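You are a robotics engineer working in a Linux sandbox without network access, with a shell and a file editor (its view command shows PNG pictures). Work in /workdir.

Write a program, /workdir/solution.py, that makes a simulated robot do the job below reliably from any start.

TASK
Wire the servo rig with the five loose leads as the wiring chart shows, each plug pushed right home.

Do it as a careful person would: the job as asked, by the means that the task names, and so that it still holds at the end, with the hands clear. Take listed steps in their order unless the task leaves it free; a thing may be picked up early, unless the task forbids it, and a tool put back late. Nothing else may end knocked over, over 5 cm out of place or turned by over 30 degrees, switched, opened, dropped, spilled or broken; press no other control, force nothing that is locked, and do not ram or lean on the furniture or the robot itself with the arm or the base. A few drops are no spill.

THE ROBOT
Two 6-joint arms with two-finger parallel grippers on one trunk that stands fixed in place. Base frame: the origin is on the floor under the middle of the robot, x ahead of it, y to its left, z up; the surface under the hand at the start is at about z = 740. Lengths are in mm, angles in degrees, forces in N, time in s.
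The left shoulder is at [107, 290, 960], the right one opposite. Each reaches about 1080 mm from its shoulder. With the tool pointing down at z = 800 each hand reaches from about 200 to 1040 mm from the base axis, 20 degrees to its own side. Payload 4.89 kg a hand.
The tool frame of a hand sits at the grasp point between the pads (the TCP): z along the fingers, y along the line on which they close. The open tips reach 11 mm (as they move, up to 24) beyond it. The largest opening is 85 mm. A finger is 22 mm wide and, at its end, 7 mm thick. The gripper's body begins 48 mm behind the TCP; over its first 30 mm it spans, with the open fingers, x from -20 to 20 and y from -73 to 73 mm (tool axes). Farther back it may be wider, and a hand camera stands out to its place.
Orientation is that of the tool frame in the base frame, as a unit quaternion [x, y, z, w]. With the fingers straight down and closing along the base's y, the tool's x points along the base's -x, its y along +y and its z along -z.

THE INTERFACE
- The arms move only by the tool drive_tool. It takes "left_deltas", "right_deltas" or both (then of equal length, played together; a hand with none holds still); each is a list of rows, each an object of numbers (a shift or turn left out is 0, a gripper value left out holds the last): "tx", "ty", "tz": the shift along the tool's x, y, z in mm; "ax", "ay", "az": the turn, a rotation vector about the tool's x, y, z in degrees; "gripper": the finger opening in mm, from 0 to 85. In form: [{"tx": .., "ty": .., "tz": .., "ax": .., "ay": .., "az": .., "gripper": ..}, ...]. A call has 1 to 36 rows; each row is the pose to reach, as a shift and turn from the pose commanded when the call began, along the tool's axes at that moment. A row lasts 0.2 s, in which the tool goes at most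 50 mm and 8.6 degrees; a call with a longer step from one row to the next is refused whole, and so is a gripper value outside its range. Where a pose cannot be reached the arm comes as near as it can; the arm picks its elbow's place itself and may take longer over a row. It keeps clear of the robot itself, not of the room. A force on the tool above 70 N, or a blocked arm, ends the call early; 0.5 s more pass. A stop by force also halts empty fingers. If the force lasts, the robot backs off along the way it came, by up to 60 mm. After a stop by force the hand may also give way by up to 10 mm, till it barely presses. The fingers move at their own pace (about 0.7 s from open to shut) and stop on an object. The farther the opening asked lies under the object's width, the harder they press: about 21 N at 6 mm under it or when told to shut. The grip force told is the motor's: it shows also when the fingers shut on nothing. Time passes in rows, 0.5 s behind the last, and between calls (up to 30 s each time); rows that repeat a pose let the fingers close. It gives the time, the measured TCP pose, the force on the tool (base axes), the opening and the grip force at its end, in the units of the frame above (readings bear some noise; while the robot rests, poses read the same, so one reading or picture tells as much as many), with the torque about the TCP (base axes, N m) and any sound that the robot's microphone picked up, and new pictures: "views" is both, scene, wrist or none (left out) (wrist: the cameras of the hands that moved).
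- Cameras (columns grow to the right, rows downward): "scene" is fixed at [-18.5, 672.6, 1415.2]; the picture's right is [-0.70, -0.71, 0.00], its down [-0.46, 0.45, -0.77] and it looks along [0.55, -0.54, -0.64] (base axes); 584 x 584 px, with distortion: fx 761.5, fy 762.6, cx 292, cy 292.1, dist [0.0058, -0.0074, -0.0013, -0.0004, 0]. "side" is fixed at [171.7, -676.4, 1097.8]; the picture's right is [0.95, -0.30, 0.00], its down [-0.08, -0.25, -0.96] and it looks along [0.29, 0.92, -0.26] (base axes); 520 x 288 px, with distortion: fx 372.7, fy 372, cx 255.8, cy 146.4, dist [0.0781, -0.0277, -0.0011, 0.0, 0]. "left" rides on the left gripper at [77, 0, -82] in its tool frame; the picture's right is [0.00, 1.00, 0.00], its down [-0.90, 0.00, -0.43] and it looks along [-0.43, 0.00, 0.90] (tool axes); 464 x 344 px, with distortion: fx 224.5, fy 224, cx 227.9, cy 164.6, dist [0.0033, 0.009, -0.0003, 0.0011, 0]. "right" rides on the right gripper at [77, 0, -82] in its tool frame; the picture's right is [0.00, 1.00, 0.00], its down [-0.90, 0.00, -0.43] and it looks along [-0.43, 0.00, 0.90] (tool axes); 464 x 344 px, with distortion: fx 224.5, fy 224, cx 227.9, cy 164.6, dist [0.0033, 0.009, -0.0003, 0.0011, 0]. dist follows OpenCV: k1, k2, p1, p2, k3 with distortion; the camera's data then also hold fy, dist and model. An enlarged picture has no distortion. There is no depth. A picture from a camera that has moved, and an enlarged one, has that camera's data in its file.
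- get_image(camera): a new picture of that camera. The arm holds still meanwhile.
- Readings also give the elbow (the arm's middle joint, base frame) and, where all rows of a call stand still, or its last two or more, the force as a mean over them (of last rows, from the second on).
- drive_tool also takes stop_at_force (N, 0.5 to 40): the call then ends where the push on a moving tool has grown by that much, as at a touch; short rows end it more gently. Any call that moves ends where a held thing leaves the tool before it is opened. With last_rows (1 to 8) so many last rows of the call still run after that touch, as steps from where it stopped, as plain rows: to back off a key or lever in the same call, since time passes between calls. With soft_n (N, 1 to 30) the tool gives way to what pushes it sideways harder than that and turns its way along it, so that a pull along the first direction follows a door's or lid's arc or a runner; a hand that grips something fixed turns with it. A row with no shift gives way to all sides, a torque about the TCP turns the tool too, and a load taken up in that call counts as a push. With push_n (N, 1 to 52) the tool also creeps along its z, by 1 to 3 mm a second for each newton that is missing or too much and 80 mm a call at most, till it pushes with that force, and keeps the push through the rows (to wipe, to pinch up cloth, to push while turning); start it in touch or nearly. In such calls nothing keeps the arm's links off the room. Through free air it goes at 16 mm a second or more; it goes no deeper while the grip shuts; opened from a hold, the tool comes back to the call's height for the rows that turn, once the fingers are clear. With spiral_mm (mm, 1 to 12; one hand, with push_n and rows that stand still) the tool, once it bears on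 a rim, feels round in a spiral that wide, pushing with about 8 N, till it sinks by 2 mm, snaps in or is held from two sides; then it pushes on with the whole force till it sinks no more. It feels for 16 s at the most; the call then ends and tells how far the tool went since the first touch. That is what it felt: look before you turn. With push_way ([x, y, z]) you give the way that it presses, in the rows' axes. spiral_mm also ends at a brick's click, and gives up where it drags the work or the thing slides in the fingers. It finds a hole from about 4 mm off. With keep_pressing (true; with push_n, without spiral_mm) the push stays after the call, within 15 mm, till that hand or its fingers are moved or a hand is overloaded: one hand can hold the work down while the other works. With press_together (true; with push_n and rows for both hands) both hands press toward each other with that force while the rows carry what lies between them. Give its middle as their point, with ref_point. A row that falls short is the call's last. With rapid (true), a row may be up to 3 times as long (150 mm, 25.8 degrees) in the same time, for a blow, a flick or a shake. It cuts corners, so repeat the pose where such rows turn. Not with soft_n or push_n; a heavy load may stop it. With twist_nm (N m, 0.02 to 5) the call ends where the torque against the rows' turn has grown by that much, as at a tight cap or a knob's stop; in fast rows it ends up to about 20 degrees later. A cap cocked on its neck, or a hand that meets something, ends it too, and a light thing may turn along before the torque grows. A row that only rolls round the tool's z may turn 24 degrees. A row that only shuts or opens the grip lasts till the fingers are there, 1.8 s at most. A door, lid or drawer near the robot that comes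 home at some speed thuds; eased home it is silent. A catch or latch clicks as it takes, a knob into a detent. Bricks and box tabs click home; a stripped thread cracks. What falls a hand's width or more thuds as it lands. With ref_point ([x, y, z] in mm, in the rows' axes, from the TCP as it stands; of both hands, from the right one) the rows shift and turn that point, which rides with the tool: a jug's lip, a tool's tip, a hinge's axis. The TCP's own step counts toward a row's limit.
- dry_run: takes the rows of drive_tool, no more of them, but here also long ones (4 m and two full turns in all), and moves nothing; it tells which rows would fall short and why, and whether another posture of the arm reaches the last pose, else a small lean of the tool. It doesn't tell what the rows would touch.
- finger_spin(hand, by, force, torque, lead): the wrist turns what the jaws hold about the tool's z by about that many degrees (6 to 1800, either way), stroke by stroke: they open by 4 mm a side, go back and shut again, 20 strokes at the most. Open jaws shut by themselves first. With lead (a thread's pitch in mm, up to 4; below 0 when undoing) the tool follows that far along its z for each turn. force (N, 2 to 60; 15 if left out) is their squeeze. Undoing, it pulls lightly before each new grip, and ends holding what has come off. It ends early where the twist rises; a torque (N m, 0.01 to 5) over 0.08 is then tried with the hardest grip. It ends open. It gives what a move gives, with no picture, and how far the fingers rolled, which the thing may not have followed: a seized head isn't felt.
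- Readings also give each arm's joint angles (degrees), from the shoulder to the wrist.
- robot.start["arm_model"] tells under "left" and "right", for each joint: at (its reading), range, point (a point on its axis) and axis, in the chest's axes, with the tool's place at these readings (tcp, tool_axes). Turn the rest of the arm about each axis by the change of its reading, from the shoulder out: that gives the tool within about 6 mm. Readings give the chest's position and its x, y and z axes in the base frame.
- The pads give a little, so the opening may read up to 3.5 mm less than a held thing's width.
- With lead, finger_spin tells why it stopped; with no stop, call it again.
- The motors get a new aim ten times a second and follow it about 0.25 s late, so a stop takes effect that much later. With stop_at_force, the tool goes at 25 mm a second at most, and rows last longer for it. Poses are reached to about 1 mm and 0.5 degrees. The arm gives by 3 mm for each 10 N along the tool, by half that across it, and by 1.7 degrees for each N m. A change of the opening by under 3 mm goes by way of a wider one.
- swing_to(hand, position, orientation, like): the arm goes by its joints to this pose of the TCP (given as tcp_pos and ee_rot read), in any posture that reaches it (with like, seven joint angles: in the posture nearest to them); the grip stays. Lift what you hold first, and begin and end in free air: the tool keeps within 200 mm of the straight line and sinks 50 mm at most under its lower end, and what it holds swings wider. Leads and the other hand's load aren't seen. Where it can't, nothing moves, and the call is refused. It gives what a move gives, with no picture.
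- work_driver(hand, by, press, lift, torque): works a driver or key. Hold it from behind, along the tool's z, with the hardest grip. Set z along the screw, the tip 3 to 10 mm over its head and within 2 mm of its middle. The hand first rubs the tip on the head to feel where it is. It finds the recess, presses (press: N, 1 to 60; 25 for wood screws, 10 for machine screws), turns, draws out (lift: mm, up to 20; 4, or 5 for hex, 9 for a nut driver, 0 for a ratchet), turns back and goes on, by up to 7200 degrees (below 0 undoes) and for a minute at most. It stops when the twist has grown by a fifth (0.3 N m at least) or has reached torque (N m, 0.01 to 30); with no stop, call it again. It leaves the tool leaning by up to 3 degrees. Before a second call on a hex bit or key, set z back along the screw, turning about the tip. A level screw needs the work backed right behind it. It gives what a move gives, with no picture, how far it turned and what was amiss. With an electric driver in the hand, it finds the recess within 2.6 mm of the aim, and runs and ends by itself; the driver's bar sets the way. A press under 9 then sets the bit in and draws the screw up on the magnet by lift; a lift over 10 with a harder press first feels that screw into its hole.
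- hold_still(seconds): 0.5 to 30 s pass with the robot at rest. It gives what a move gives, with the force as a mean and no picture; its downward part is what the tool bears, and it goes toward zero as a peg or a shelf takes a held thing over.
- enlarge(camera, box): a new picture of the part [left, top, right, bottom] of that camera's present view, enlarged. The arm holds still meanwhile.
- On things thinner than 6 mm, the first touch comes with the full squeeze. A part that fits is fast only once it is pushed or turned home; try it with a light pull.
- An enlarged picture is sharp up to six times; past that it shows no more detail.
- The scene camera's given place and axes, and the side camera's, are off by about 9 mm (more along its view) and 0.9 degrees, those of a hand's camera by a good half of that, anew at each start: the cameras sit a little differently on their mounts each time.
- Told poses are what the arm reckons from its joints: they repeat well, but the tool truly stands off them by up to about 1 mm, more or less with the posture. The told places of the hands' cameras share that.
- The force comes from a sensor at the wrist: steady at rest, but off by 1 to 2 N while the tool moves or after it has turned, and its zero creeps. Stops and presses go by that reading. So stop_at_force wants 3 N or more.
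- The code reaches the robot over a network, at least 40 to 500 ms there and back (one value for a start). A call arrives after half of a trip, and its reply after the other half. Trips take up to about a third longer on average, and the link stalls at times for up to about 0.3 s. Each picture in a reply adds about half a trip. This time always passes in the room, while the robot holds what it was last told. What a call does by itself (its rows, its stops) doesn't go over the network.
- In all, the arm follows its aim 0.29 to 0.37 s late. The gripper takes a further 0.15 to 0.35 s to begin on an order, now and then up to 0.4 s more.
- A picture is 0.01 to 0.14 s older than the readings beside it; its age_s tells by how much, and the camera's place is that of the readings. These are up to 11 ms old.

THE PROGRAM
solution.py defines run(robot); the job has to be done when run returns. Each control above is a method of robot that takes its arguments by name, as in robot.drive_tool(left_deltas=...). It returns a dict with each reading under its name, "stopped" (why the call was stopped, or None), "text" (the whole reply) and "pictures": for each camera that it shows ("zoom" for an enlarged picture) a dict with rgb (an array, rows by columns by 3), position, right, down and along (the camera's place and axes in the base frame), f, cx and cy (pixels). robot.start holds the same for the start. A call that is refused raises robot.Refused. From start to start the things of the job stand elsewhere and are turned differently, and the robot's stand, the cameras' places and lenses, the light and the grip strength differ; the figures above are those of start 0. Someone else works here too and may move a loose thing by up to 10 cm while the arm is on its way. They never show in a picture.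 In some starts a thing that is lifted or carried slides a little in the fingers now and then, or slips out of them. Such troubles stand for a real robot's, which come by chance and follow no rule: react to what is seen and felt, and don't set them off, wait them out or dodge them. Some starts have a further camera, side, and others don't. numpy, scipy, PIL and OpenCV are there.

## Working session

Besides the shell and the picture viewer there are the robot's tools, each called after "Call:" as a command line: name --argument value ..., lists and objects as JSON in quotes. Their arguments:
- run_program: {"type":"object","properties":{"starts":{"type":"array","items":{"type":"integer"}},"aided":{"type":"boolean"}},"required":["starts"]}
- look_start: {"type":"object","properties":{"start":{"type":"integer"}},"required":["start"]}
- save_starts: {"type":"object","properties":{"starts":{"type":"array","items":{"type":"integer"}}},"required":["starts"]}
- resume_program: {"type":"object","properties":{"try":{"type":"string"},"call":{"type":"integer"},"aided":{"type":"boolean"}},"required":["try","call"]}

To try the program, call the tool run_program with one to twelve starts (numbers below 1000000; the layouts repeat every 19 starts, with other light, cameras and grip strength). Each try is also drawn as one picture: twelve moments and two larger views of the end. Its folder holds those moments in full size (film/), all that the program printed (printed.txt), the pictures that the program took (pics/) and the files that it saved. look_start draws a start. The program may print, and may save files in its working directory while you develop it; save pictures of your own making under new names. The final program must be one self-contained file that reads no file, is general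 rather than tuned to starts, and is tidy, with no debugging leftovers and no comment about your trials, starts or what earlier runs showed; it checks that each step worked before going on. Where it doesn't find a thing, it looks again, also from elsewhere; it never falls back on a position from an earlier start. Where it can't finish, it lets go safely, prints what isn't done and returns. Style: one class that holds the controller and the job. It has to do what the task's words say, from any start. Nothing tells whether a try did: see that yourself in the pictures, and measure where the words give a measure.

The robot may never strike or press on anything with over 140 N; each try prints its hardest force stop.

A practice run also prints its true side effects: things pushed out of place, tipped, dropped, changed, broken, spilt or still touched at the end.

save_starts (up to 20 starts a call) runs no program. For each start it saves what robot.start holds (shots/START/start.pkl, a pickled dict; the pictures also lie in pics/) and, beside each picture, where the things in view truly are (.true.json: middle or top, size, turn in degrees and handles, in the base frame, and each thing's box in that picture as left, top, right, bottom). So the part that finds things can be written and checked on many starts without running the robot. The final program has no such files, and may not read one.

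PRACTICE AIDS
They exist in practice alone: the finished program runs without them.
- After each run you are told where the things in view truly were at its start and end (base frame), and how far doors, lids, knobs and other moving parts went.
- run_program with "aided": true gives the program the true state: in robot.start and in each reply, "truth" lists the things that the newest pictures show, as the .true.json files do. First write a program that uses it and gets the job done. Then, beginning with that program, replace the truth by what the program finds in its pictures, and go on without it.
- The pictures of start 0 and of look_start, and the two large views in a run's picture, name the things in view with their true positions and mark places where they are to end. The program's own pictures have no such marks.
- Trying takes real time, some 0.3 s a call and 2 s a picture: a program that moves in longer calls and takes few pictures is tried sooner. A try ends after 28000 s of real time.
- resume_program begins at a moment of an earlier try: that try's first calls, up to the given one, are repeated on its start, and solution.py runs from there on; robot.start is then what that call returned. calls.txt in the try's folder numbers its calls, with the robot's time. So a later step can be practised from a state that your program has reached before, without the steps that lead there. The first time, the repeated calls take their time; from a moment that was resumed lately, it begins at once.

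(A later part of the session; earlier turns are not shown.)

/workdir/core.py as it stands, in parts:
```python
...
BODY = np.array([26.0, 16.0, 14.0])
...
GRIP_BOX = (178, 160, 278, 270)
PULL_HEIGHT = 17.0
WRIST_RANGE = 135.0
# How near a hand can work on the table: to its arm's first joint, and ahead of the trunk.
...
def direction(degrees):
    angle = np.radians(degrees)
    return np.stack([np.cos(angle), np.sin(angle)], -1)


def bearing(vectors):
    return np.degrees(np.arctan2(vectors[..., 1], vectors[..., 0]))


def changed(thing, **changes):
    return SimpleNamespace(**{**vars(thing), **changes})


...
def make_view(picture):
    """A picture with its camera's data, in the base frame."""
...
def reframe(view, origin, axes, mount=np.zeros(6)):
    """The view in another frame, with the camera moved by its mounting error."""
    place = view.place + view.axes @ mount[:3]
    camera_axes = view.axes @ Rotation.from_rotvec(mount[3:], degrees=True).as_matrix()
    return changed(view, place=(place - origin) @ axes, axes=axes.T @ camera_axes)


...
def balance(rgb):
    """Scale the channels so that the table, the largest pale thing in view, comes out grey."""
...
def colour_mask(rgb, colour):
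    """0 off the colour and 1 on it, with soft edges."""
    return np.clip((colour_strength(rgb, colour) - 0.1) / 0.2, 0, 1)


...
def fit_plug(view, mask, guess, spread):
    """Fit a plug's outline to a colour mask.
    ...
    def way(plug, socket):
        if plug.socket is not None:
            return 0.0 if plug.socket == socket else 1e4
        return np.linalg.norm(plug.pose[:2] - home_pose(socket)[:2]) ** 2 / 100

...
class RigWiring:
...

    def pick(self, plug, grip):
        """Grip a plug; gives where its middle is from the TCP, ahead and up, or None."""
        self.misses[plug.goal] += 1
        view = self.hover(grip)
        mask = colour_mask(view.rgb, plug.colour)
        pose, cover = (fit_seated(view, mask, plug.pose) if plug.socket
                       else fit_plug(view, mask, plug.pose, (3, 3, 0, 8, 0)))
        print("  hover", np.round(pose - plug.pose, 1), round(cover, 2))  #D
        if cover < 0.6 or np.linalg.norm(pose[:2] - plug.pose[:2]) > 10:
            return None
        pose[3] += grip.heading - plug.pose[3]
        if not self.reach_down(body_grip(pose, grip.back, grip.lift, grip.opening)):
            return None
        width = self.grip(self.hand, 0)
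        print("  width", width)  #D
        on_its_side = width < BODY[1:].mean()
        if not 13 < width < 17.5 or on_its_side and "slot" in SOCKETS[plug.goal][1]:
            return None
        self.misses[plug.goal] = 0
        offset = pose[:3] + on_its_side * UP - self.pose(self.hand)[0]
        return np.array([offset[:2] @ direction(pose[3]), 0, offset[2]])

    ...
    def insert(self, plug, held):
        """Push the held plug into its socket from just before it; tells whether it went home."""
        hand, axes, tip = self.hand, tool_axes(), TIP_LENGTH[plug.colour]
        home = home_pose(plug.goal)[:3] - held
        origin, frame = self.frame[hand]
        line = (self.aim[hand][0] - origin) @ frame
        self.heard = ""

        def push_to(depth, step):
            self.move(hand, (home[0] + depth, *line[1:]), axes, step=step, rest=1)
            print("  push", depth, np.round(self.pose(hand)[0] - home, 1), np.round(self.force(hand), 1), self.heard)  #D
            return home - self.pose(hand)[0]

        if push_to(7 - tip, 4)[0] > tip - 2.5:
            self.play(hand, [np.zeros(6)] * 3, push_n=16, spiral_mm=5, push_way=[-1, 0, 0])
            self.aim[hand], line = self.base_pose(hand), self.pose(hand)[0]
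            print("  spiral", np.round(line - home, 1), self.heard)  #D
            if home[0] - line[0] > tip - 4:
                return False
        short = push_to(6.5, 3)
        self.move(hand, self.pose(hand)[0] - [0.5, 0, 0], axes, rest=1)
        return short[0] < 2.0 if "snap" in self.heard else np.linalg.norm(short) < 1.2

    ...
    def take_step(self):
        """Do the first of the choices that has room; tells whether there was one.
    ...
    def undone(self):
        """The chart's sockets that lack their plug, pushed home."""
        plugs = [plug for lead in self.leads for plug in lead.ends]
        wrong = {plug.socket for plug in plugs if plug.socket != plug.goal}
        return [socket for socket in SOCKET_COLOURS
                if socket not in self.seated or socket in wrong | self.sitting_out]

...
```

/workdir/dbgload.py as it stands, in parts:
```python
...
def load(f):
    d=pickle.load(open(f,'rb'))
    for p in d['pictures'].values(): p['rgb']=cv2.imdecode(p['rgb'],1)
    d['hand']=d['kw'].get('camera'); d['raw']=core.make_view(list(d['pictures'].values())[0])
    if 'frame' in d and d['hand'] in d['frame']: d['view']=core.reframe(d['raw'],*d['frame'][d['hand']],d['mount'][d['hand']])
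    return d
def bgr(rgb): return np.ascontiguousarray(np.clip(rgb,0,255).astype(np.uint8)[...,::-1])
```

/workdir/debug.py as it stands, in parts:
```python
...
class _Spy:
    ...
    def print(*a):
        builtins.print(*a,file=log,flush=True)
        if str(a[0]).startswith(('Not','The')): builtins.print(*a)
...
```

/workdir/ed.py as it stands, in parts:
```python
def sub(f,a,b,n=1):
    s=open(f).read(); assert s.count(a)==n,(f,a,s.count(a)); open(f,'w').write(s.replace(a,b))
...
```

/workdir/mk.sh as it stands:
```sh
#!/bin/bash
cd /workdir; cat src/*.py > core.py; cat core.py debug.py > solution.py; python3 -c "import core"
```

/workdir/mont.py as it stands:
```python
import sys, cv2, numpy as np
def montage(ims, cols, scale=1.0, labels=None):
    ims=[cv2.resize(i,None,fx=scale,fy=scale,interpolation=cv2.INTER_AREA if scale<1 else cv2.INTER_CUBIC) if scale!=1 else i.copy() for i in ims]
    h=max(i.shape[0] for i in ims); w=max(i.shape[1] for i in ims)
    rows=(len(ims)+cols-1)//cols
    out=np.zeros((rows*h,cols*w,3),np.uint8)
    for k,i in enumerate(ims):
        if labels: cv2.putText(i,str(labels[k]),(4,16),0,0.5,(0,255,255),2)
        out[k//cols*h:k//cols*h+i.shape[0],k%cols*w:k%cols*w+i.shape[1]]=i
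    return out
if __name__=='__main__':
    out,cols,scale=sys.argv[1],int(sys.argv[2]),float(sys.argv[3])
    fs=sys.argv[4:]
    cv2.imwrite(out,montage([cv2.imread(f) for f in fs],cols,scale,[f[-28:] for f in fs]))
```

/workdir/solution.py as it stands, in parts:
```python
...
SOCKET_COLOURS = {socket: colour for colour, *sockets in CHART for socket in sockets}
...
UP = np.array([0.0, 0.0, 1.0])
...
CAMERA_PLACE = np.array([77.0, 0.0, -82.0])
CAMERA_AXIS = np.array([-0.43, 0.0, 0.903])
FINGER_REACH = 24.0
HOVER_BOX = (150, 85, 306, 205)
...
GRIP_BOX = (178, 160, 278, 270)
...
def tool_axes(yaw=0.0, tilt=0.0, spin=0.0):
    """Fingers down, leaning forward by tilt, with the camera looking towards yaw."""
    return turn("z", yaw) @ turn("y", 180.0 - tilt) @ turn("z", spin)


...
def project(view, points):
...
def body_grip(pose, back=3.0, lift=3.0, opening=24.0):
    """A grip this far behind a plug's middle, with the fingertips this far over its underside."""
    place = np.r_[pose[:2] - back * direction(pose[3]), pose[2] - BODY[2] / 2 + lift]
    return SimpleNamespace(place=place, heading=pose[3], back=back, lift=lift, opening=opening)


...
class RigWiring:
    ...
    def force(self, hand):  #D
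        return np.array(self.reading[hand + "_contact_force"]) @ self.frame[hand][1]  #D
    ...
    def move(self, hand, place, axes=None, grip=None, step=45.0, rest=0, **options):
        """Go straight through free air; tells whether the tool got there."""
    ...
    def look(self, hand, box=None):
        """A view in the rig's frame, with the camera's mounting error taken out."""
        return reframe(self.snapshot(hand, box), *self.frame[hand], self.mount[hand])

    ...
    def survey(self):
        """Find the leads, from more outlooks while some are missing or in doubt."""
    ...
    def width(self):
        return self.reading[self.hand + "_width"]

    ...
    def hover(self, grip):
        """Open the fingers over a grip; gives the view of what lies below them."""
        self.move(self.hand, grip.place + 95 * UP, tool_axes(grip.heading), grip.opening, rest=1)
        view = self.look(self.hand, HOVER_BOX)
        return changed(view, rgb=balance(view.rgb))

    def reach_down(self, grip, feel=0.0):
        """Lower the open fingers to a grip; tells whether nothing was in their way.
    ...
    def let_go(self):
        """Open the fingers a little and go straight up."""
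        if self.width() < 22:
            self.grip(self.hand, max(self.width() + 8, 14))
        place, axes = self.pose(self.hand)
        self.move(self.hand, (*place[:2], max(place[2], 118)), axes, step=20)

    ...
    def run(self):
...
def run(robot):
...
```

View /workdir/v/a.png

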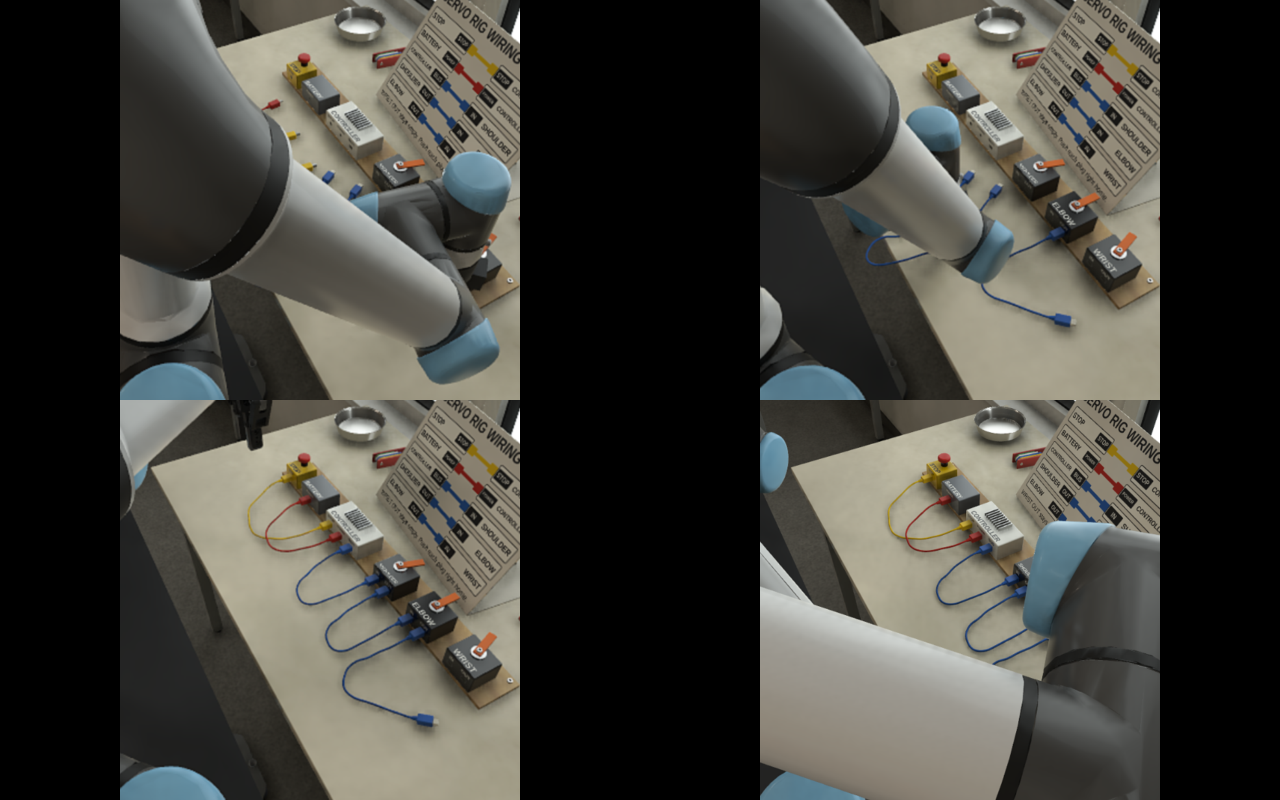

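View /workdir/v/b.png

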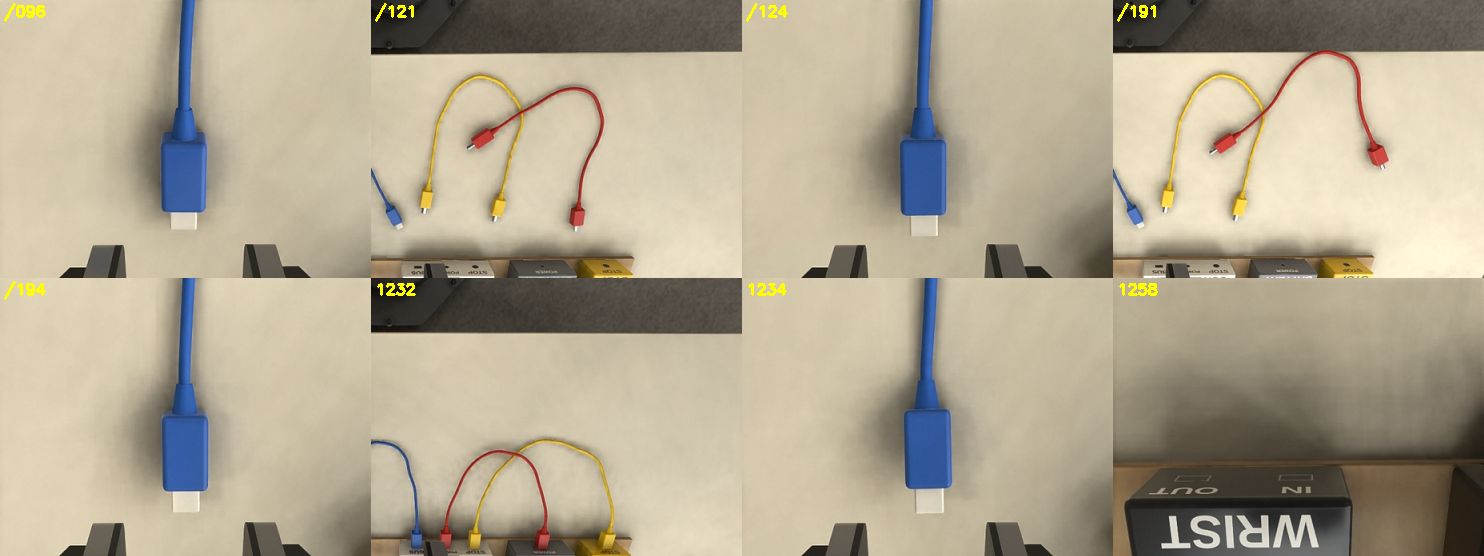

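```bash
cd /workdir; cat resume.py; cat dbgload.py; cat ed.py; grep -n "def body_grip" -A22 src/30_plan.py; grep -n "def best_grip" -A25 src/30_plan.py; cat fault.py
```

```text
"""resume.py run call [max cycles]: solution that goes on from the survey after that call"""
from dbgload import *
import sys,subprocess
subprocess.run('./mk.sh')
num=lambda f:int(f.split('/p')[-1].split('_')[0])
d,call=sys.argv[1],int(sys.argv[2])
f=[f for f in sorted(glob.glob(d+'/p*_survey.pkl'),key=num) if num(f)>call][0]
x=load(f); print(f,x['hand'],x['seated'])
A=lambda a:'np.array(%r)'%(np.asarray(a).tolist(),)
src=open('solution.py').read()
src=src.replace("    j.run()\n",f'''    j.frame={{{",".join(f"{h!r}:({A(v[0])},{A(v[1])})" for h,v in x['frame'].items())}}}
    j.mount={{{",".join(f"{h!r}:{A(v)}" for h,v in x['mount'].items())}}}
    j.seated={x['seated']!r}; j.hand={x['hand']!r}; spy.n={call}
    for _ in range({sys.argv[3] if len(sys.argv)>3 else 12}):
        j.survey()
        if not j.undone() or not j.take_step(): break
    else: j.survey()
    print('seated',len(j.seated),j.sitting_out)
''')
open('solution.py','w').write(src)
import pickle,cv2,glob,numpy as np
import core
from mont import montage
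def load(f):
    d=pickle.load(open(f,'rb'))
    for p in d['pictures'].values(): p['rgb']=cv2.imdecode(p['rgb'],1)
    d['hand']=d['kw'].get('camera'); d['raw']=core.make_view(list(d['pictures'].values())[0])
    if 'frame' in d and d['hand'] in d['frame']: d['view']=core.reframe(d['raw'],*d['frame'][d['hand']],d['mount'][d['hand']])
    return d
def bgr(rgb): return np.ascontiguousarray(np.clip(rgb,0,255).astype(np.uint8)[...,::-1])
def sub(f,a,b,n=1):
    s=open(f).read(); assert s.count(a)==n,(f,a,s.count(a)); open(f,'w').write(s.replace(a,b))
H='src/00_head.py'; G='src/10_geo.py'; L='src/20_leads.py'; P='src/30_plan.py'; C='src/50_ctl.py'; J='src/60_job.py'
109:def body_grip(pose, back=3.0, lift=3.0, opening=24.0):
110-    """A grip this far behind a plug's middle, with the fingertips this far over its underside."""
111-    place = np.r_[pose[:2] - back * direction(pose[3]), pose[2] - BODY[2] / 2 + lift]
112-    return SimpleNamespace(place=place, heading=pose[3], back=back, lift=lift, opening=opening)
113-
114-
115-def best_grip(tops, pose, doubt=2.0):
116-    """The grip on a plug's body that is firmest and has most room, with its cost."""
117-    best = SimpleNamespace(cost=np.inf)
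118-    tops = tops[np.linalg.norm(tops[:, :2] - pose[:2], axis=1) < 130]
119-    for back, lift, opening in itertools.product((3, 5.5, 8), (3.0, 5.5), (28, 22)):
120-        cost = 0.2 * (back - 3) + 0.4 * (lift - 3) + 0.1 * (28 - opening)
121-        if cost < best.cost:
122-            grip = body_grip(pose, back, lift, opening)
123-            grip.room = clearance(tops, grip)
124-            grip.cost = cost + trouble(grip.room, doubt)
125-            best = min(best, grip, key=lambda choice: choice.cost)
126-    return best
127-
128-
129-def snags(lead, other):
130-    """For each point of a lead, the trouble that comes of its passing there under another.
131-
115:def best_grip(tops, pose, doubt=2.0):
116-    """The grip on a plug's body that is firmest and has most room, with its cost."""
117-    best = SimpleNamespace(cost=np.inf)
118-    tops = tops[np.linalg.norm(tops[:, :2] - pose[:2], axis=1) < 130]
119-    for back, lift, opening in itertools.product((3, 5.5, 8), (3.0, 5.5), (28, 22)):
120-        cost = 0.2 * (back - 3) + 0.4 * (lift - 3) + 0.1 * (28 - opening)
121-        if cost < best.cost:
122-            grip = body_grip(pose, back, lift, opening)
123-            grip.room = clearance(tops, grip)
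124-            grip.cost = cost + trouble(grip.room, doubt)
125-            best = min(best, grip, key=lambda choice: choice.cost)
126-    return best
127-
128-
129-def snags(lead, other):
130-    """For each point of a lead, the trouble that comes of its passing there under another.
131-
132-    With its plugs on either side of the other's loop, it hooks that loop when it is lifted, and
133-    has to be long enough for the way round it, though the crossing gives towards the sockets.
134-    """
135-    crossing = distances(lead.points, other.points).min(1) < 2.9
136-    crossing[0] |= distances(plug_tops(lead.ends[0]), other.points).min() < 2.9
137-    crossing[int(0.6 * len(crossing)) * (other.number in lead.under):] = False
138-    boots = np.array([home_boot(end.goal) for end in lead.ends])
139-    way = (distances(lead.points, boots).sum(1) + distances(other.points, boots).sum(1).min()) / 2
140-    tight = np.clip(1 + (way - CABLE_LENGTH[lead.colour]) / 60, 0, 1)


_carry=RigWiring.carry
def _faulty(self,lead,place,heading):
    if not hasattr(self,'rng'): self.rng=np.random.default_rng(int(abs(self.robot.start['left_tcp_pos'][0])*10)); self.drops=0
    if self.drops<4 and self.rng.random()<0.3:
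        self.drops+=1
        hand,(start,tool)=self.hand,self.pose(self.hand)
        first,last=carry_heights(lead,start,np.r_[place,heading,0])
        s=self.rng.random(); a=np.array([min(start[0],-40),start[1],first]); b=np.r_[place[:2],last]
        h0=bearing(-tool[:,0])
        self.move(hand,(*start[:2],max(start[2],45)),tool,step=10); self.move(hand,a,tool,step=20)
        self.move(hand,a+s*(b-a),tool_axes(h0+s*wrap(heading-h0)),step=25)
        self.grip(hand,22); self.robot.hold_still(seconds=0.6); self.grip(hand,0)
        print('DROP',round(s,2),round(self.pose(hand)[0][2]),self.width())
        return False
    return _carry(self,lead,place,heading)
RigWiring.carry=_faulty
MOST_STEPS=32
```

```bash
cd /workdir; export OMP_NUM_THREADS=1 OPENBLAS_NUM_THREADS=1; cat > t31.py <<'E'
from dbgload import *
from core import *
import json,os
np.set_printoptions(suppress=True,precision=1)
x=load('runs/031_start2473/p330_x.pkl') if 0 else load(sorted(glob.glob('runs/031_start2473/p*_survey.pkl'))[-1])
def vw(n):
    j=json.load(open(f'runs/030_start2473/pics/{n}_zoom.json')); j['rgb']=cv2.imread(f'runs/030_start2473/pics/{n}_zoom.png')[...,::-1]
    return reframe(make_view(j),*x['frame']['right'],x['mount']['right'])
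for n in ('068','096','124','194','224','429','457','1234'):
    v=vw(n); v.rgb=balance(v.rgb); m=colour_mask(v.rgb,'blue')
    # guess: under the tcp
    hd=bearing(v.axes[:,2]); g=np.r_[v.place[:2]+80*direction(hd),7,hd,0]
    p0,c=fit_plug(v,m,g,(3,3,0,8,0))
    p,c2=fit_plug(v,m,p0,(3,3,3,8,15))
    p3,c3=fit_plug(v,m,p0,(3,3,0,8,15))
    print(n,p0,round(c,2),p-p0,p3-p0)
for n in ('074','101','129','199','230','433','461'):
    v=vw(n); m=colour_mask(v.rgb,'blue')
    hd=bearing(v.axes[:,2]); g=np.r_[v.place[:2]+80*direction(hd),7,hd,0]
    p0,c=fit_plug(v,m,g,(3,3,0,8,0))
    p,c2=fit_plug(v,m,p0,(3,3,3,8,15))
    print(n,p0,round(c,2),p-p0)
E
python3 t31.py; ls -d runs/02[0-9]_* | wc -l; ls runs/02[0-9]_*/p*_hover.pkl | wc -l
```

```text
068 [ -98.6 -259.3    7.   -18.2    0. ] 1.0 [-2.   0.7  4.2 -0.1 -4.5] [-0.   0.   0.  -0.1 -2. ]
096 [-116.3 -327.8    7.   -45.8    0. ] 1.0 [-1.7  1.7  4.9 -0.  -5.5] [ 0. -0.  0.  0. -1.]
124 [ -92.3 -371.2    7.   -46.3    0. ] 1.0 [-2.3  2.4  6.7 -0.1 -9.3] [-0.   0.   0.  -0.1 -3.1]
194 [ -99.5 -367.     7.   -47.4    0. ] 1.0 [-2.2  2.3  6.5 -0.3 -9. ] [ 0.  -0.   0.  -0.3 -2.4]
224 [-219.6 -147.9    7.   -14.8    0. ] 1.0 [-1.9  0.5  4.   0.1 -4.3] [ 0.  -0.   0.   0.1 -1.4]
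429 [ -99.2 -367.4    7.   -48.4    0. ] 1.0 [-2.1  2.4  6.5  0.  -8.8] [-0.   0.   0.   0.  -2.3]
457 [ -97.7 -368.1    7.   -48.3    0. ] 1.0 [-2.1  2.4  6.7  0.  -9.2] [ 0.  -0.1  0.   0.  -1. ]
1234 [ -95.6 -373.4    7.   -48.3    0. ] 1.0 [ -2.5   2.9   9.5  -0.1 -30. ] [-0.   0.   0.  -0.1 -1.9]
074 [ -98.8 -259.9    7.   -18.6    0. ] 1.0 [ -2.2   0.8   2.    0.1 -26.9]
101 [-116.1 -327.8    7.   -46.1    0. ] 1.0 [ -0.    0.   -0.5  -0.1 -12. ]
129 [ -91.3 -372.4    7.   -46.     0. ] 1.0 [ -2.2   2.4   3.    0.1 -15.1]
199 [ -99.  -368.2    7.   -47.9    0. ] 1.0 [ -2.2   2.5   2.9   0.2 -13.8]
230 [-219.6 -148.     7.   -14.5    0. ] 1.0 [ -3.1   0.9   4.3   0.3 -44.3]
433 [ -98.1 -368.6    7.   -48.7    0. ] 1.0 [ -2.    2.3   2.8   0.1 -14.4]
461 [ -96.2 -369.     7.   -48.6    0. ] 1.0 [ -2.    2.3   2.7   0.5 -14.5]
28
319
```

```bash
cd /workdir; cat > exp.py <<'E'
"""exp.py body_file: dev build that goes on from a resumed moment of start 2473 with the given body"""
from dbgload import *
import sys,subprocess,textwrap
subprocess.run('./mk.sh')
x=load(sorted(glob.glob('runs/031_start2473/p*_survey.pkl'))[-1])
A=lambda a:'np.array(%r)'%(np.asarray(a).tolist(),)
src=open('solution.py').read()
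src=src.replace("    j.run()\n",f'''    j.frame={{{",".join(f"{h!r}:({A(v[0])},{A(v[1])})" for h,v in x['frame'].items())}}}
    j.mount={{{",".join(f"{h!r}:{A(v)}" for h,v in x['mount'].items())}}}
    j.seated={{s:c for s,c in SOCKET_COLOURS.items() if s!='WRIST IN'}}; j.hand='right'
'''+textwrap.indent(open(sys.argv[1]).read(),'    '))
open('solution.py','w').write(src)
E
cat > e1.txt <<'E'
def find():
    j.survey()
    plug=[p for l in j.leads for p in l.ends if not p.socket][0]
    print('plug',plug.pose,[t['middle'] for t in j.reading.get('truth',[]) if t.get('name')=='blue plug' and t['middle'][2]<760])
    return plug
def side(pose):
    ax=tool_axes(pose[3]+90,35)
    j.move('right',pose[:3]+[0,0,130],ax,grip=85)
    j.move('right',pose[:3]-ax@(190*CAMERA_AXIS+CAMERA_PLACE)*1+[0,0,25],ax,rest=1)
    v=j.look('right')
    c=project(v,pose[:3])
    j.look('right',(c[0]-48,c[1]-36,c[0]+48,c[1]+36))
    j.move('right',pose[:3]+[0,0,130],tool_axes(pose[3]))
def stereo(plug):
    grip=body_grip(plug.pose,3,3,28)
    view=j.hover(grip)
    pose,cover=fit_plug(view,colour_mask(view.rgb,'blue'),plug.pose,(3,3,0,8,0)); print('hover',pose)
    for s in (1,-1):
        j.move('right',grip.place+95*UP,tool_axes(grip.heading+60*s),rest=1)
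        v=j.look('right',HOVER_BOX); v.rgb=balance(v.rgb)
        print(' turned',s,fit_plug(v,colour_mask(v.rgb,'blue'),pose,(3,3,0,8,0)))
    return pose
plug=find()
pose=stereo(plug)
side(pose)
g=body_grip(pose,3,9,28)
j.hover(g)
j.reach_down(g)
print('light',j.grip('right',14.5),j.reading['right_grip_force'])
j.look('right',GRIP_BOX)
p=g.place+FINGER_REACH*UP
for dz in (2,4,6):
    j.move('right',p-dz*UP,tool_axes(g.heading),step=1.5,rest=1)
    print(dz,j.pose('right')[0]-p,j.force('right'),j.width(),j.reading['right_grip_force'])
    j.look('right',GRIP_BOX)
print('firm',j.grip('right',0),j.reading['right_grip_force'])
j.look('right',GRIP_BOX)
j.let_go()
plug=find()
pose=stereo(plug)
side(pose)
E
python3 exp.py e1.txt; python3 -c "import solution"; python3 - <<'E'
from dbgload import *
x=load(sorted(glob.glob('runs/031_start2473/p*_survey.pkl'))[-1]); print(x['truth'][:3])
E
```

```text
[{'name': 'yellow lead', 'centre': [449.0, 234.0, 753.0], 'corners': [[424.0, 300.0, 748.0], [415.0, 185.0, 746.0], [525.0, 130.0, 768.0], [525.0, 335.0, 770.0]], 'top_z': 770.0}, {'name': 'yellow plug', 'centre': [547.0, 335.0, 770.0], 'size': [16.0, 14.0, 48.0], 'yaw': -90.0, 'tilt': 90, 'foot_top_z': [763.0, 777.0]}, {'name': 'yellow plug', 'centre': [546.0, 130.0, 769.0], 'size': [16.0, 14.0, 48.0], 'yaw': -90.0, 'tilt': 93, 'foot_top_z': [761.0, 777.0]}]
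```

```bash
cd /workdir; sed -i "s/\[t\['middle'\] for t in j.reading.get('truth',\[\]) if t.get('name')=='blue plug' and t\['middle'\]\[2\]<760\]/[(t['centre'],t['tilt']) for t in j.reading.get('truth',[]) if t.get('name')=='blue plug' and t['centre'][2]<760]/" e1.txt; python3 exp.py e1.txt; python3 -c "import solution"; cat > t32.py <<'E'
import pickle,glob,collections
cnt=collections.Counter()
for f in sorted(glob.glob('runs/0[12]*/p*_hover.pkl')+glob.glob('runs/031*/p*_hover.pkl')):
    d=pickle.load(open(f,'rb'))
    if 'truth' not in d or 'reading' not in d: continue
    h=d['kw']['camera']; t=d['reading'][h+'_tcp_pos']
    ps=[p for p in d['truth'] if p['name'].endswith('plug') and abs(p['centre'][0]-t[0])+abs(p['centre'][1]-t[1])<16 and p['centre'][2]<762]
    if not ps: continue
    p=ps[0]; cnt[(p['tilt'],p['centre'][2])]+=1
    if abs(p['tilt']-90)>3 or p['centre'][2]>748: print(f,p['name'],p['tilt'],p['centre'][2],p['foot_top_z'])
print(sorted(cnt.items()))
E
python3 t32.py
```

```text
runs/010_start10/p186_hover.pkl yellow plug 84 748.0 [739.0, 758.0]
runs/010_start12/p154_hover.pkl blue plug 86 748.0 [739.0, 757.0]
runs/010_start16/p433_hover.pkl blue plug 96 749.0 [739.0, 759.0]
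runs/010_start16/p467_hover.pkl blue plug 106 751.0 [737.0, 765.0]
runs/010_start2/p176_hover.pkl blue plug 81 749.0 [739.0, 760.0]
runs/013_start16/p442_hover.pkl blue plug 92 749.0 [740.0, 759.0]
runs/013_start16/p452_hover.pkl blue plug 94 750.0 [739.0, 760.0]
runs/013_start16/p461_hover.pkl blue plug 106 752.0 [737.0, 766.0]
runs/013_start16/p470_hover.pkl blue plug 106 752.0 [737.0, 767.0]
runs/014_start16/p471_hover.pkl blue plug 105 751.0 [737.0, 765.0]
runs/014_start16/p490_hover.pkl blue plug 102 751.0 [738.0, 764.0]
runs/014_start16/p509_hover.pkl blue plug 105 752.0 [737.0, 766.0]
runs/015_start16/p471_hover.pkl blue plug 90 749.0 [740.0, 759.0]
runs/015_start16/p509_hover.pkl blue plug 90 749.0 [740.0, 759.0]
runs/016_start16/p452_hover.pkl blue plug 104 753.0 [738.0, 768.0]
runs/016_start16/p471_hover.pkl blue plug 90 751.0 [740.0, 761.0]
runs/017_start0/p180_hover.pkl yellow plug 85 748.0 [739.0, 757.0]
runs/017_start16/p355_hover.pkl yellow plug 74 750.0 [737.0, 764.0]
runs/017_start16/p394_hover.pkl blue plug 90 749.0 [740.0, 757.0]
runs/017_start16/p606_hover.pkl yellow plug 73 751.0 [737.0, 766.0]
runs/017_start16/p641_hover.pkl red plug 90 749.0 [740.0, 757.0]
runs/017_start16/p701_hover.pkl red plug 90 749.0 [740.0, 757.0]
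runs/018_start10/p322_hover.pkl red plug 69 751.0 [736.0, 766.0]
runs/018_start10/p348_hover.pkl yellow plug 90 750.0 [740.0, 759.0]
runs/018_start16/p272_hover.pkl blue plug 90 749.0 [740.0, 759.0]
runs/018_start16/p283_hover.pkl blue plug 90 749.0 [740.0, 758.0]
runs/018_start9/p273_hover.pkl yellow plug 85 748.0 [739.0, 757.0]
runs/020_start19/p186_hover.pkl yellow plug 85 748.0 [739.0, 757.0]
runs/020_start24/p152_hover.pkl yellow plug 86 748.0 [739.0, 756.0]
runs/020_start41/p303_hover.pkl blue plug 89 749.0 [740.0, 757.0]
runs/023_start32/p345_hover.pkl red plug 102 753.0 [738.0, 768.0]
runs/023_start32/p359_hover.pkl red plug 92 750.0 [740.0, 761.0]
runs/023_start32/p369_hover.pkl red plug 93 751.0 [739.0, 762.0]
runs/026_start1/p118_hover.pkl blue plug 86 748.0 [739.0, 757.0]
runs/026_start7/p310_hover.pkl red plug 81 749.0 [738.0, 760.0]
runs/027_start16/p427_hover.pkl blue plug 96 749.0 [739.0, 759.0]
runs/027_start16/p448_hover.pkl blue plug 100 753.0 [738.0, 767.0]
runs/027_start16/p459_hover.pkl blue plug 100 753.0 [738.0, 767.0]
runs/027_start16/p487_hover.pkl blue plug 90 751.0 [740.0, 761.0]
[((69, 751.0), 1), ((73, 751.0), 1), ((74, 750.0), 1), ((81, 749.0), 2), ((84, 748.0), 1), ((85, 748.0), 3), ((86, 748.0), 3), ((87, 748.0), 1), ((88, 747.0), 6), ((88, 748.0), 1), ((89, 747.0), 9), ((89, 749.0), 1), ((90, 747.0), 534), ((90, 748.0), 5), ((90, 749.0), 7), ((90, 750.0), 1), ((90, 751.0), 2), ((92, 749.0), 1), ((92, 750.0), 1), ((93, 751.0), 1), ((94, 750.0), 1), ((96, 749.0), 2), ((100, 753.0), 2), ((102, 751.0), 1), ((102, 753.0), 1), ((104, 753.0), 1), ((105, 751.0), 1), ((105, 752.0), 1), ((106, 751.0), 1), ((106, 752.0), 2)]
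```

Call:
resume_program --try "runs/030_start2473" --call 408 --aided true

```text
start 2473: the program ran to its end; ended at 803 s after 44 calls; force stops 0; side effects: none; picture: runs/032_start2473/film.png
truly, at the start (base frame, mm): yellow lead middle [354.0, 120.0, 743.0]; yellow plug middle [468.0, 160.0, 747.0], turned -98.0 degrees; yellow plug middle [453.0, 51.0, 747.0], turned -98.0 degrees; red lead middle [433.0, 308.0, 743.0]; red plug middle [533.0, 307.0, 747.0], turned -110.0 degrees; red plug middle [509.0, 242.0, 747.0], turned -110.0 degrees; blue lead middle [413.0, -70.0, 743.0]; blue plug middle [481.0, 3.0, 747.0], turned -63.0 degrees; blue plug middle [512.0, -60.0, 747.0], turned -63.0 degrees; blue lead middle [295.0, -141.0, 743.0]; blue plug middle [384.0, -97.0, 747.0], turned -85.0 degrees; blue plug middle [391.0, -167.0, 747.0], turned -85.0 degrees; blue lead middle [361.0, -263.0, 743.0]; blue plug middle [461.0, -259.0, 747.0], turned -108.0 degrees; blue plug middle [439.0, -326.0, 747.0], turned -108.0 degrees; rig stop button middle [598.0, 335.0, 813.0], slid to -0.0 (shut 0.0, open 5.0)
truly, at the end (base frame, mm): yellow lead middle [449.0, 233.0, 754.0]; yellow plug middle [547.0, 335.0, 770.0], turned -90.0 degrees; yellow plug middle [547.0, 130.0, 770.0], turned -90.0 degrees; red lead middle [459.0, 160.0, 758.0]; red plug middle [547.0, 235.0, 770.0], turned -90.0 degrees; red plug middle [547.0, 85.0, 770.0], turned -90.0 degrees; blue lead middle [456.0, -13.0, 756.0]; blue plug middle [546.0, 40.0, 770.0], turned -90.0 degrees; blue plug middle [546.0, -66.0, 770.0], turned -90.0 degrees; blue lead middle [455.0, -145.0, 756.0]; blue plug middle [546.0, -104.0, 770.0], turned -90.0 degrees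; blue plug middle [546.0, -186.0, 770.0], turned -90.0 degrees; blue lead middle [429.0, -254.0, 750.0]; blue plug middle [546.0, -224.0, 770.0], turned -90.0 degrees; blue plug middle [460.0, -366.0, 749.0], turned -138.0 degrees; rig stop button middle [598.0, 335.0, 813.0], slid to -0.0 (shut 0.0, open 5.0)
truly, parts that move: rig stop button slides from 0 (shut) to 5 (open) mm: -0 at the start, -0 to -0 on the way, -0 at the end
```

```bash
cd /workdir; cat runs/032_start2473/log.txt; ls runs/032_start2473; python3 - <<'E'
from dbgload import *
num=lambda f:int(f.split('/p')[-1].split('_')[0])
fs=sorted(glob.glob('runs/032_start2473/p*.pkl'),key=num)
ims=[];lab=[]
for f in fs:
    d=load(f)
    t=[(p['centre'],p['tilt']) for p in d.get('truth',[]) if p['name']=='blue plug' and p['centre'][2]<762]
    print(f,t)
    if 'side' in f or 'run' in f.split('/')[-1]: ims.append(bgr(d['raw'].rgb*1.3)); lab.append(f.split('/')[-1])
cv2.imwrite('v/a.png',montage(ims,5,0.6,lab))
E
```

```text
plug [ -97.7 -368.2    7.   -48.3    0. ] [([461.0, -367.0, 749.0], 100)]
hover [ -98.  -368.2    7.   -48.3    0. ]
 turned 1 (array([ -97.8, -367. ,    7. ,  -45. ,    0. ]), 1.0)
 turned -1 (array([ -99.1, -368.1,    7. ,  -51.6,    0. ]), 1.0)
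  down [ 0.3 -0.2 -0.4] [-0.9  1.1 -0.3]
light 16.0 5.3
2 [ 0.6 -0.7 -0.9] [-0.7  0.6  3.5] 16.0 5.7
4 [ 0.8 -0.6 -2.8] [ 1.5 -0.5  4. ] 16.0 5.5
6 [ 0.5 -0.3 -4.8] [ 0.7 -0.2  4. ] 16.0 5.6
firm 16.0 27.7
plug [ -98.5 -367.3    7.   -48.6    0. ] [([460.0, -366.0, 749.0], 100)]
hover [ -98.2 -367.2    7.   -48.3    0. ]
 turned 1 (array([ -98. , -366.2,    7. ,  -45.1,    0. ]), 1.0)
 turned -1 (array([ -99.3, -367.4,    7. ,  -51.7,    0. ]), 1.0)
calls.txt
film
film.png
log.txt
p002_survey.pkl
p003_survey.pkl
p005_hover.pkl
p007_stereo.pkl
p009_stereo.pkl
p012_side.pkl
p013_side.pkl
p016_hover.pkl
p020_run.pkl
p022_run.pkl
p024_run.pkl
p026_run.pkl
p028_run.pkl
p032_survey.pkl
p033_survey.pkl
p035_hover.pkl
p037_stereo.pkl
p039_stereo.pkl
p042_side.pkl
p043_side.pkl
pics
printed.txt
solution.py
runs/032_start2473/p002_survey.pkl [([461.0, -367.0, 749.0], 100)]
runs/032_start2473/p003_survey.pkl [([461.0, -367.0, 749.0], 100)]
runs/032_start2473/p005_hover.pkl [([461.0, -367.0, 749.0], 100)]
runs/032_start2473/p007_stereo.pkl [([461.0, -367.0, 749.0], 100)]
runs/032_start2473/p009_stereo.pkl [([461.0, -367.0, 749.0], 100)]
runs/032_start2473/p012_side.pkl [([461.0, -367.0, 749.0], 100)]
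runs/032_start2473/p013_side.pkl [([461.0, -367.0, 749.0], 100)]
runs/032_start2473/p016_hover.pkl [([461.0, -367.0, 749.0], 100)]
runs/032_start2473/p020_run.pkl [([461.0, -367.0, 749.0], 100)]
runs/032_start2473/p022_run.pkl [([461.0, -367.0, 749.0], 98)]
runs/032_start2473/p024_run.pkl [([461.0, -367.0, 748.0], 94)]
runs/032_start2473/p026_run.pkl [([461.0, -367.0, 747.0], 90)]
runs/032_start2473/p028_run.pkl [([461.0, -367.0, 747.0], 90)]
runs/032_start2473/p032_survey.pkl [([460.0, -366.0, 749.0], 100)]
runs/032_start2473/p033_survey.pkl [([460.0, -366.0, 749.0], 100)]
runs/032_start2473/p035_hover.pkl [([460.0, -366.0, 749.0], 100)]
runs/032_start2473/p037_stereo.pkl [([460.0, -366.0, 749.0], 100)]
runs/032_start2473/p039_stereo.pkl [([460.0, -366.0, 749.0], 100)]
runs/032_start2473/p042_side.pkl [([460.0, -366.0, 749.0], 100)]
runs/032_start2473/p043_side.pkl [([460.0, -366.0, 749.0], 100)]
```

View /workdir/v/a.png

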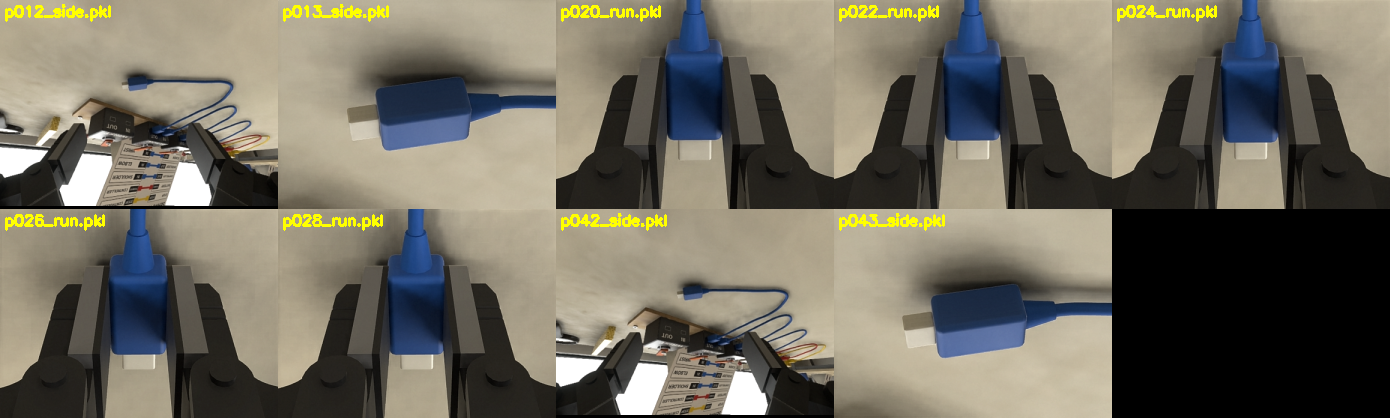

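```bash
cd /workdir; cp -r src src_030; cat > t33.py <<'E'
import glob,re,collections,numpy as np
rows=collections.defaultdict(list)
for f in sorted(glob.glob('runs/0[123]*/log.txt')):
    L=open(f).read().splitlines()
    for i,l in enumerate(L):
        m=re.match(r'\s+push (-[35])\.0 \[([^\]]*)\] \[([^\]]*)\]',l)
        if m:
            p=np.array(m[2].split(),float); F=np.array(m[3].split(),float)
            nxt=L[i+1] if i+1<len(L) else ''
            kind='spiral' if 'spiral' in nxt else ('snap' if 'snap' in nxt else 'nosnap')
            rows[m[1],kind].append(p[0])
            if kind!='snap' or p[0]<(-6.2 if m[1]=='3' or m[1]=='-3' else -7.6): print(f[5:18],l.strip(),'|',nxt.strip(),'|',L[i+2].strip()[:60] if i+2<len(L) else '')
for k,v in rows.items(): print(k,len(v),np.round(np.percentile(v,[0,1,50,99,100]),1))
E
python3 t33.py
```

```text
018_start10/l push -5.0 [-6.6  0.1  0.2] [-5.1 -0.1  0.4] | push 6.5 [-2.5  0.4 -0.3] [-28.8   3.4   6.3] | lay down at [-70. 159.   7. -23.   0.]
020_start37/l push -3.0 [-7.  -0.5 -0.2] [-7.3 -3.2 -0.8] | push 6.5 [ 0.4 -0.5 -0.2] [-20.   -2.8   4.3] heard: snap | check ELBOW IN 0.6
020_start41/l push -3.0 [-2.2  0.6  0. ] [ 2.7 -1.8 -0.3] | push 6.5 [-1.3  0.3  0.5] [-23.5  -2.3   5.3] | lay down at [-195.  -74.    7.   34.    0.]
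023_start32/l push -5.0 [-8.  -0.1 -0.5] [-5.1  3.6  1.6] | push 6.5 [-2.4 -0.3 -3.4] [-23.7   1.1  -2.1] | lay down at [-145.   87.    7.  -44.    0.]
('-5', 'snap') 141 [-7.  -6.8 -6.2 -5.4 -5.4]
('-3', 'snap') 204 [-7.  -6.2 -5.1 -4.7 -4.6]
('-5', 'nosnap') 2 [-8.  -8.  -7.3 -6.6 -6.6]
('-3', 'nosnap') 1 [-2.2 -2.2 -2.2 -2.2 -2.2]
```

```bash
cd /workdir; python3 - <<'E'
from ed import *
sub(J,'''    def pick(self, plug, grip):
''','''    def stroke_flat(self, grip):
        """Bring the fingers to a grip on a lying plug; tells whether nothing was in their way.

        A bend in its cable can hold a plug aslant. Pinched lightly and stroked down, it lies level.
        """
        if not self.reach_down(changed(grip, place=grip.place + (PINCH_HEIGHT - grip.lift) * UP)):
            return False
        self.grip(self.hand, BODY[1] - 1.5)
        print("  pinch", self.width(), self.reading[self.hand + "_grip_force"])  #D
        place = grip.place + (FINGER_REACH - 1) * UP
        self.move(self.hand, place, tool_axes(grip.heading), step=2, rest=1, stop_at_force=12)
        print("  stroked", np.round(self.pose(self.hand)[0] - place - UP, 1), np.round(self.force(self.hand), 1))  #D
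        return self.pose(self.hand)[0][2] < place[2] + 5

    def pick(self, plug, grip):
''')
sub(J,'''        if not self.reach_down(body_grip(pose, grip.back, grip.lift, grip.opening)):
            return None
''','''        grip = body_grip(pose, grip.back, grip.lift, grip.opening)
        if not (self.reach_down(grip) if plug.socket else self.stroke_flat(grip)):
            return None
''')
sub(J,"> tip - 2.5:","> tip - 3:")
sub(H,"PULL_HEIGHT = 17.0\n","PINCH_HEIGHT = 11.0\nPULL_HEIGHT = 17.0\n")
E
cat > e2.txt <<'E'
for _ in range(3):
    j.survey()
    if not j.undone() or not j.take_step(): break
print('seated',len(j.seated),j.sitting_out)
E
python3 exp.py e2.txt; python3 -c "import solution"
```

```text
(no output)
```

Call:
resume_program --try "runs/030_start2473" --call 408 --aided true

```text
start 2473: the program ran to its end; ended at 770 s after 27 calls; force stops 0; side effects: none; picture: runs/033_start2473/film.png
truly, at the start (base frame, mm): yellow lead middle [354.0, 120.0, 743.0]; yellow plug middle [468.0, 160.0, 747.0], turned -98.0 degrees; yellow plug middle [453.0, 51.0, 747.0], turned -98.0 degrees; red lead middle [433.0, 308.0, 743.0]; red plug middle [533.0, 307.0, 747.0], turned -110.0 degrees; red plug middle [509.0, 242.0, 747.0], turned -110.0 degrees; blue lead middle [413.0, -70.0, 743.0]; blue plug middle [481.0, 3.0, 747.0], turned -63.0 degrees; blue plug middle [512.0, -60.0, 747.0], turned -63.0 degrees; blue lead middle [295.0, -141.0, 743.0]; blue plug middle [384.0, -97.0, 747.0], turned -85.0 degrees; blue plug middle [391.0, -167.0, 747.0], turned -85.0 degrees; blue lead middle [361.0, -263.0, 743.0]; blue plug middle [461.0, -259.0, 747.0], turned -108.0 degrees; blue plug middle [439.0, -326.0,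 747.0], turned -108.0 degrees; rig stop button middle [598.0, 335.0, 813.0], slid to -0.0 (shut 0.0, open 5.0)
truly, at the end (base frame, mm): yellow lead middle [449.0, 233.0, 754.0]; yellow plug middle [547.0, 335.0, 770.0], turned -90.0 degrees; yellow plug middle [547.0, 130.0, 770.0], turned -90.0 degrees; red lead middle [459.0, 160.0, 758.0]; red plug middle [547.0, 235.0, 770.0], turned -90.0 degrees; red plug middle [547.0, 85.0, 770.0], turned -90.0 degrees; blue lead middle [456.0, -13.0, 756.0]; blue plug middle [546.0, 40.0, 770.0], turned -90.0 degrees; blue plug middle [546.0, -66.0, 770.0], turned -90.0 degrees; blue lead middle [455.0, -145.0, 756.0]; blue plug middle [546.0, -104.0, 770.0], turned -90.0 degrees; blue plug middle [546.0, -186.0, 770.0], turned -90.0 degrees; blue lead middle [454.0, -264.0, 763.0]; blue plug middle [546.0, -224.0, 770.0], turned -90.0 degrees; blue plug middle [546.0, -306.0, 770.0], turned -90.0 degrees; rig stop button middle [598.0, 335.0, 813.0], slid to -0.0 (shut 0.0, open 5.0)
truly, parts that move: rig stop button slides from 0 (shut) to 5 (open) mm: -0 at the start, -0 to -0 on the way, -0 at the end
```

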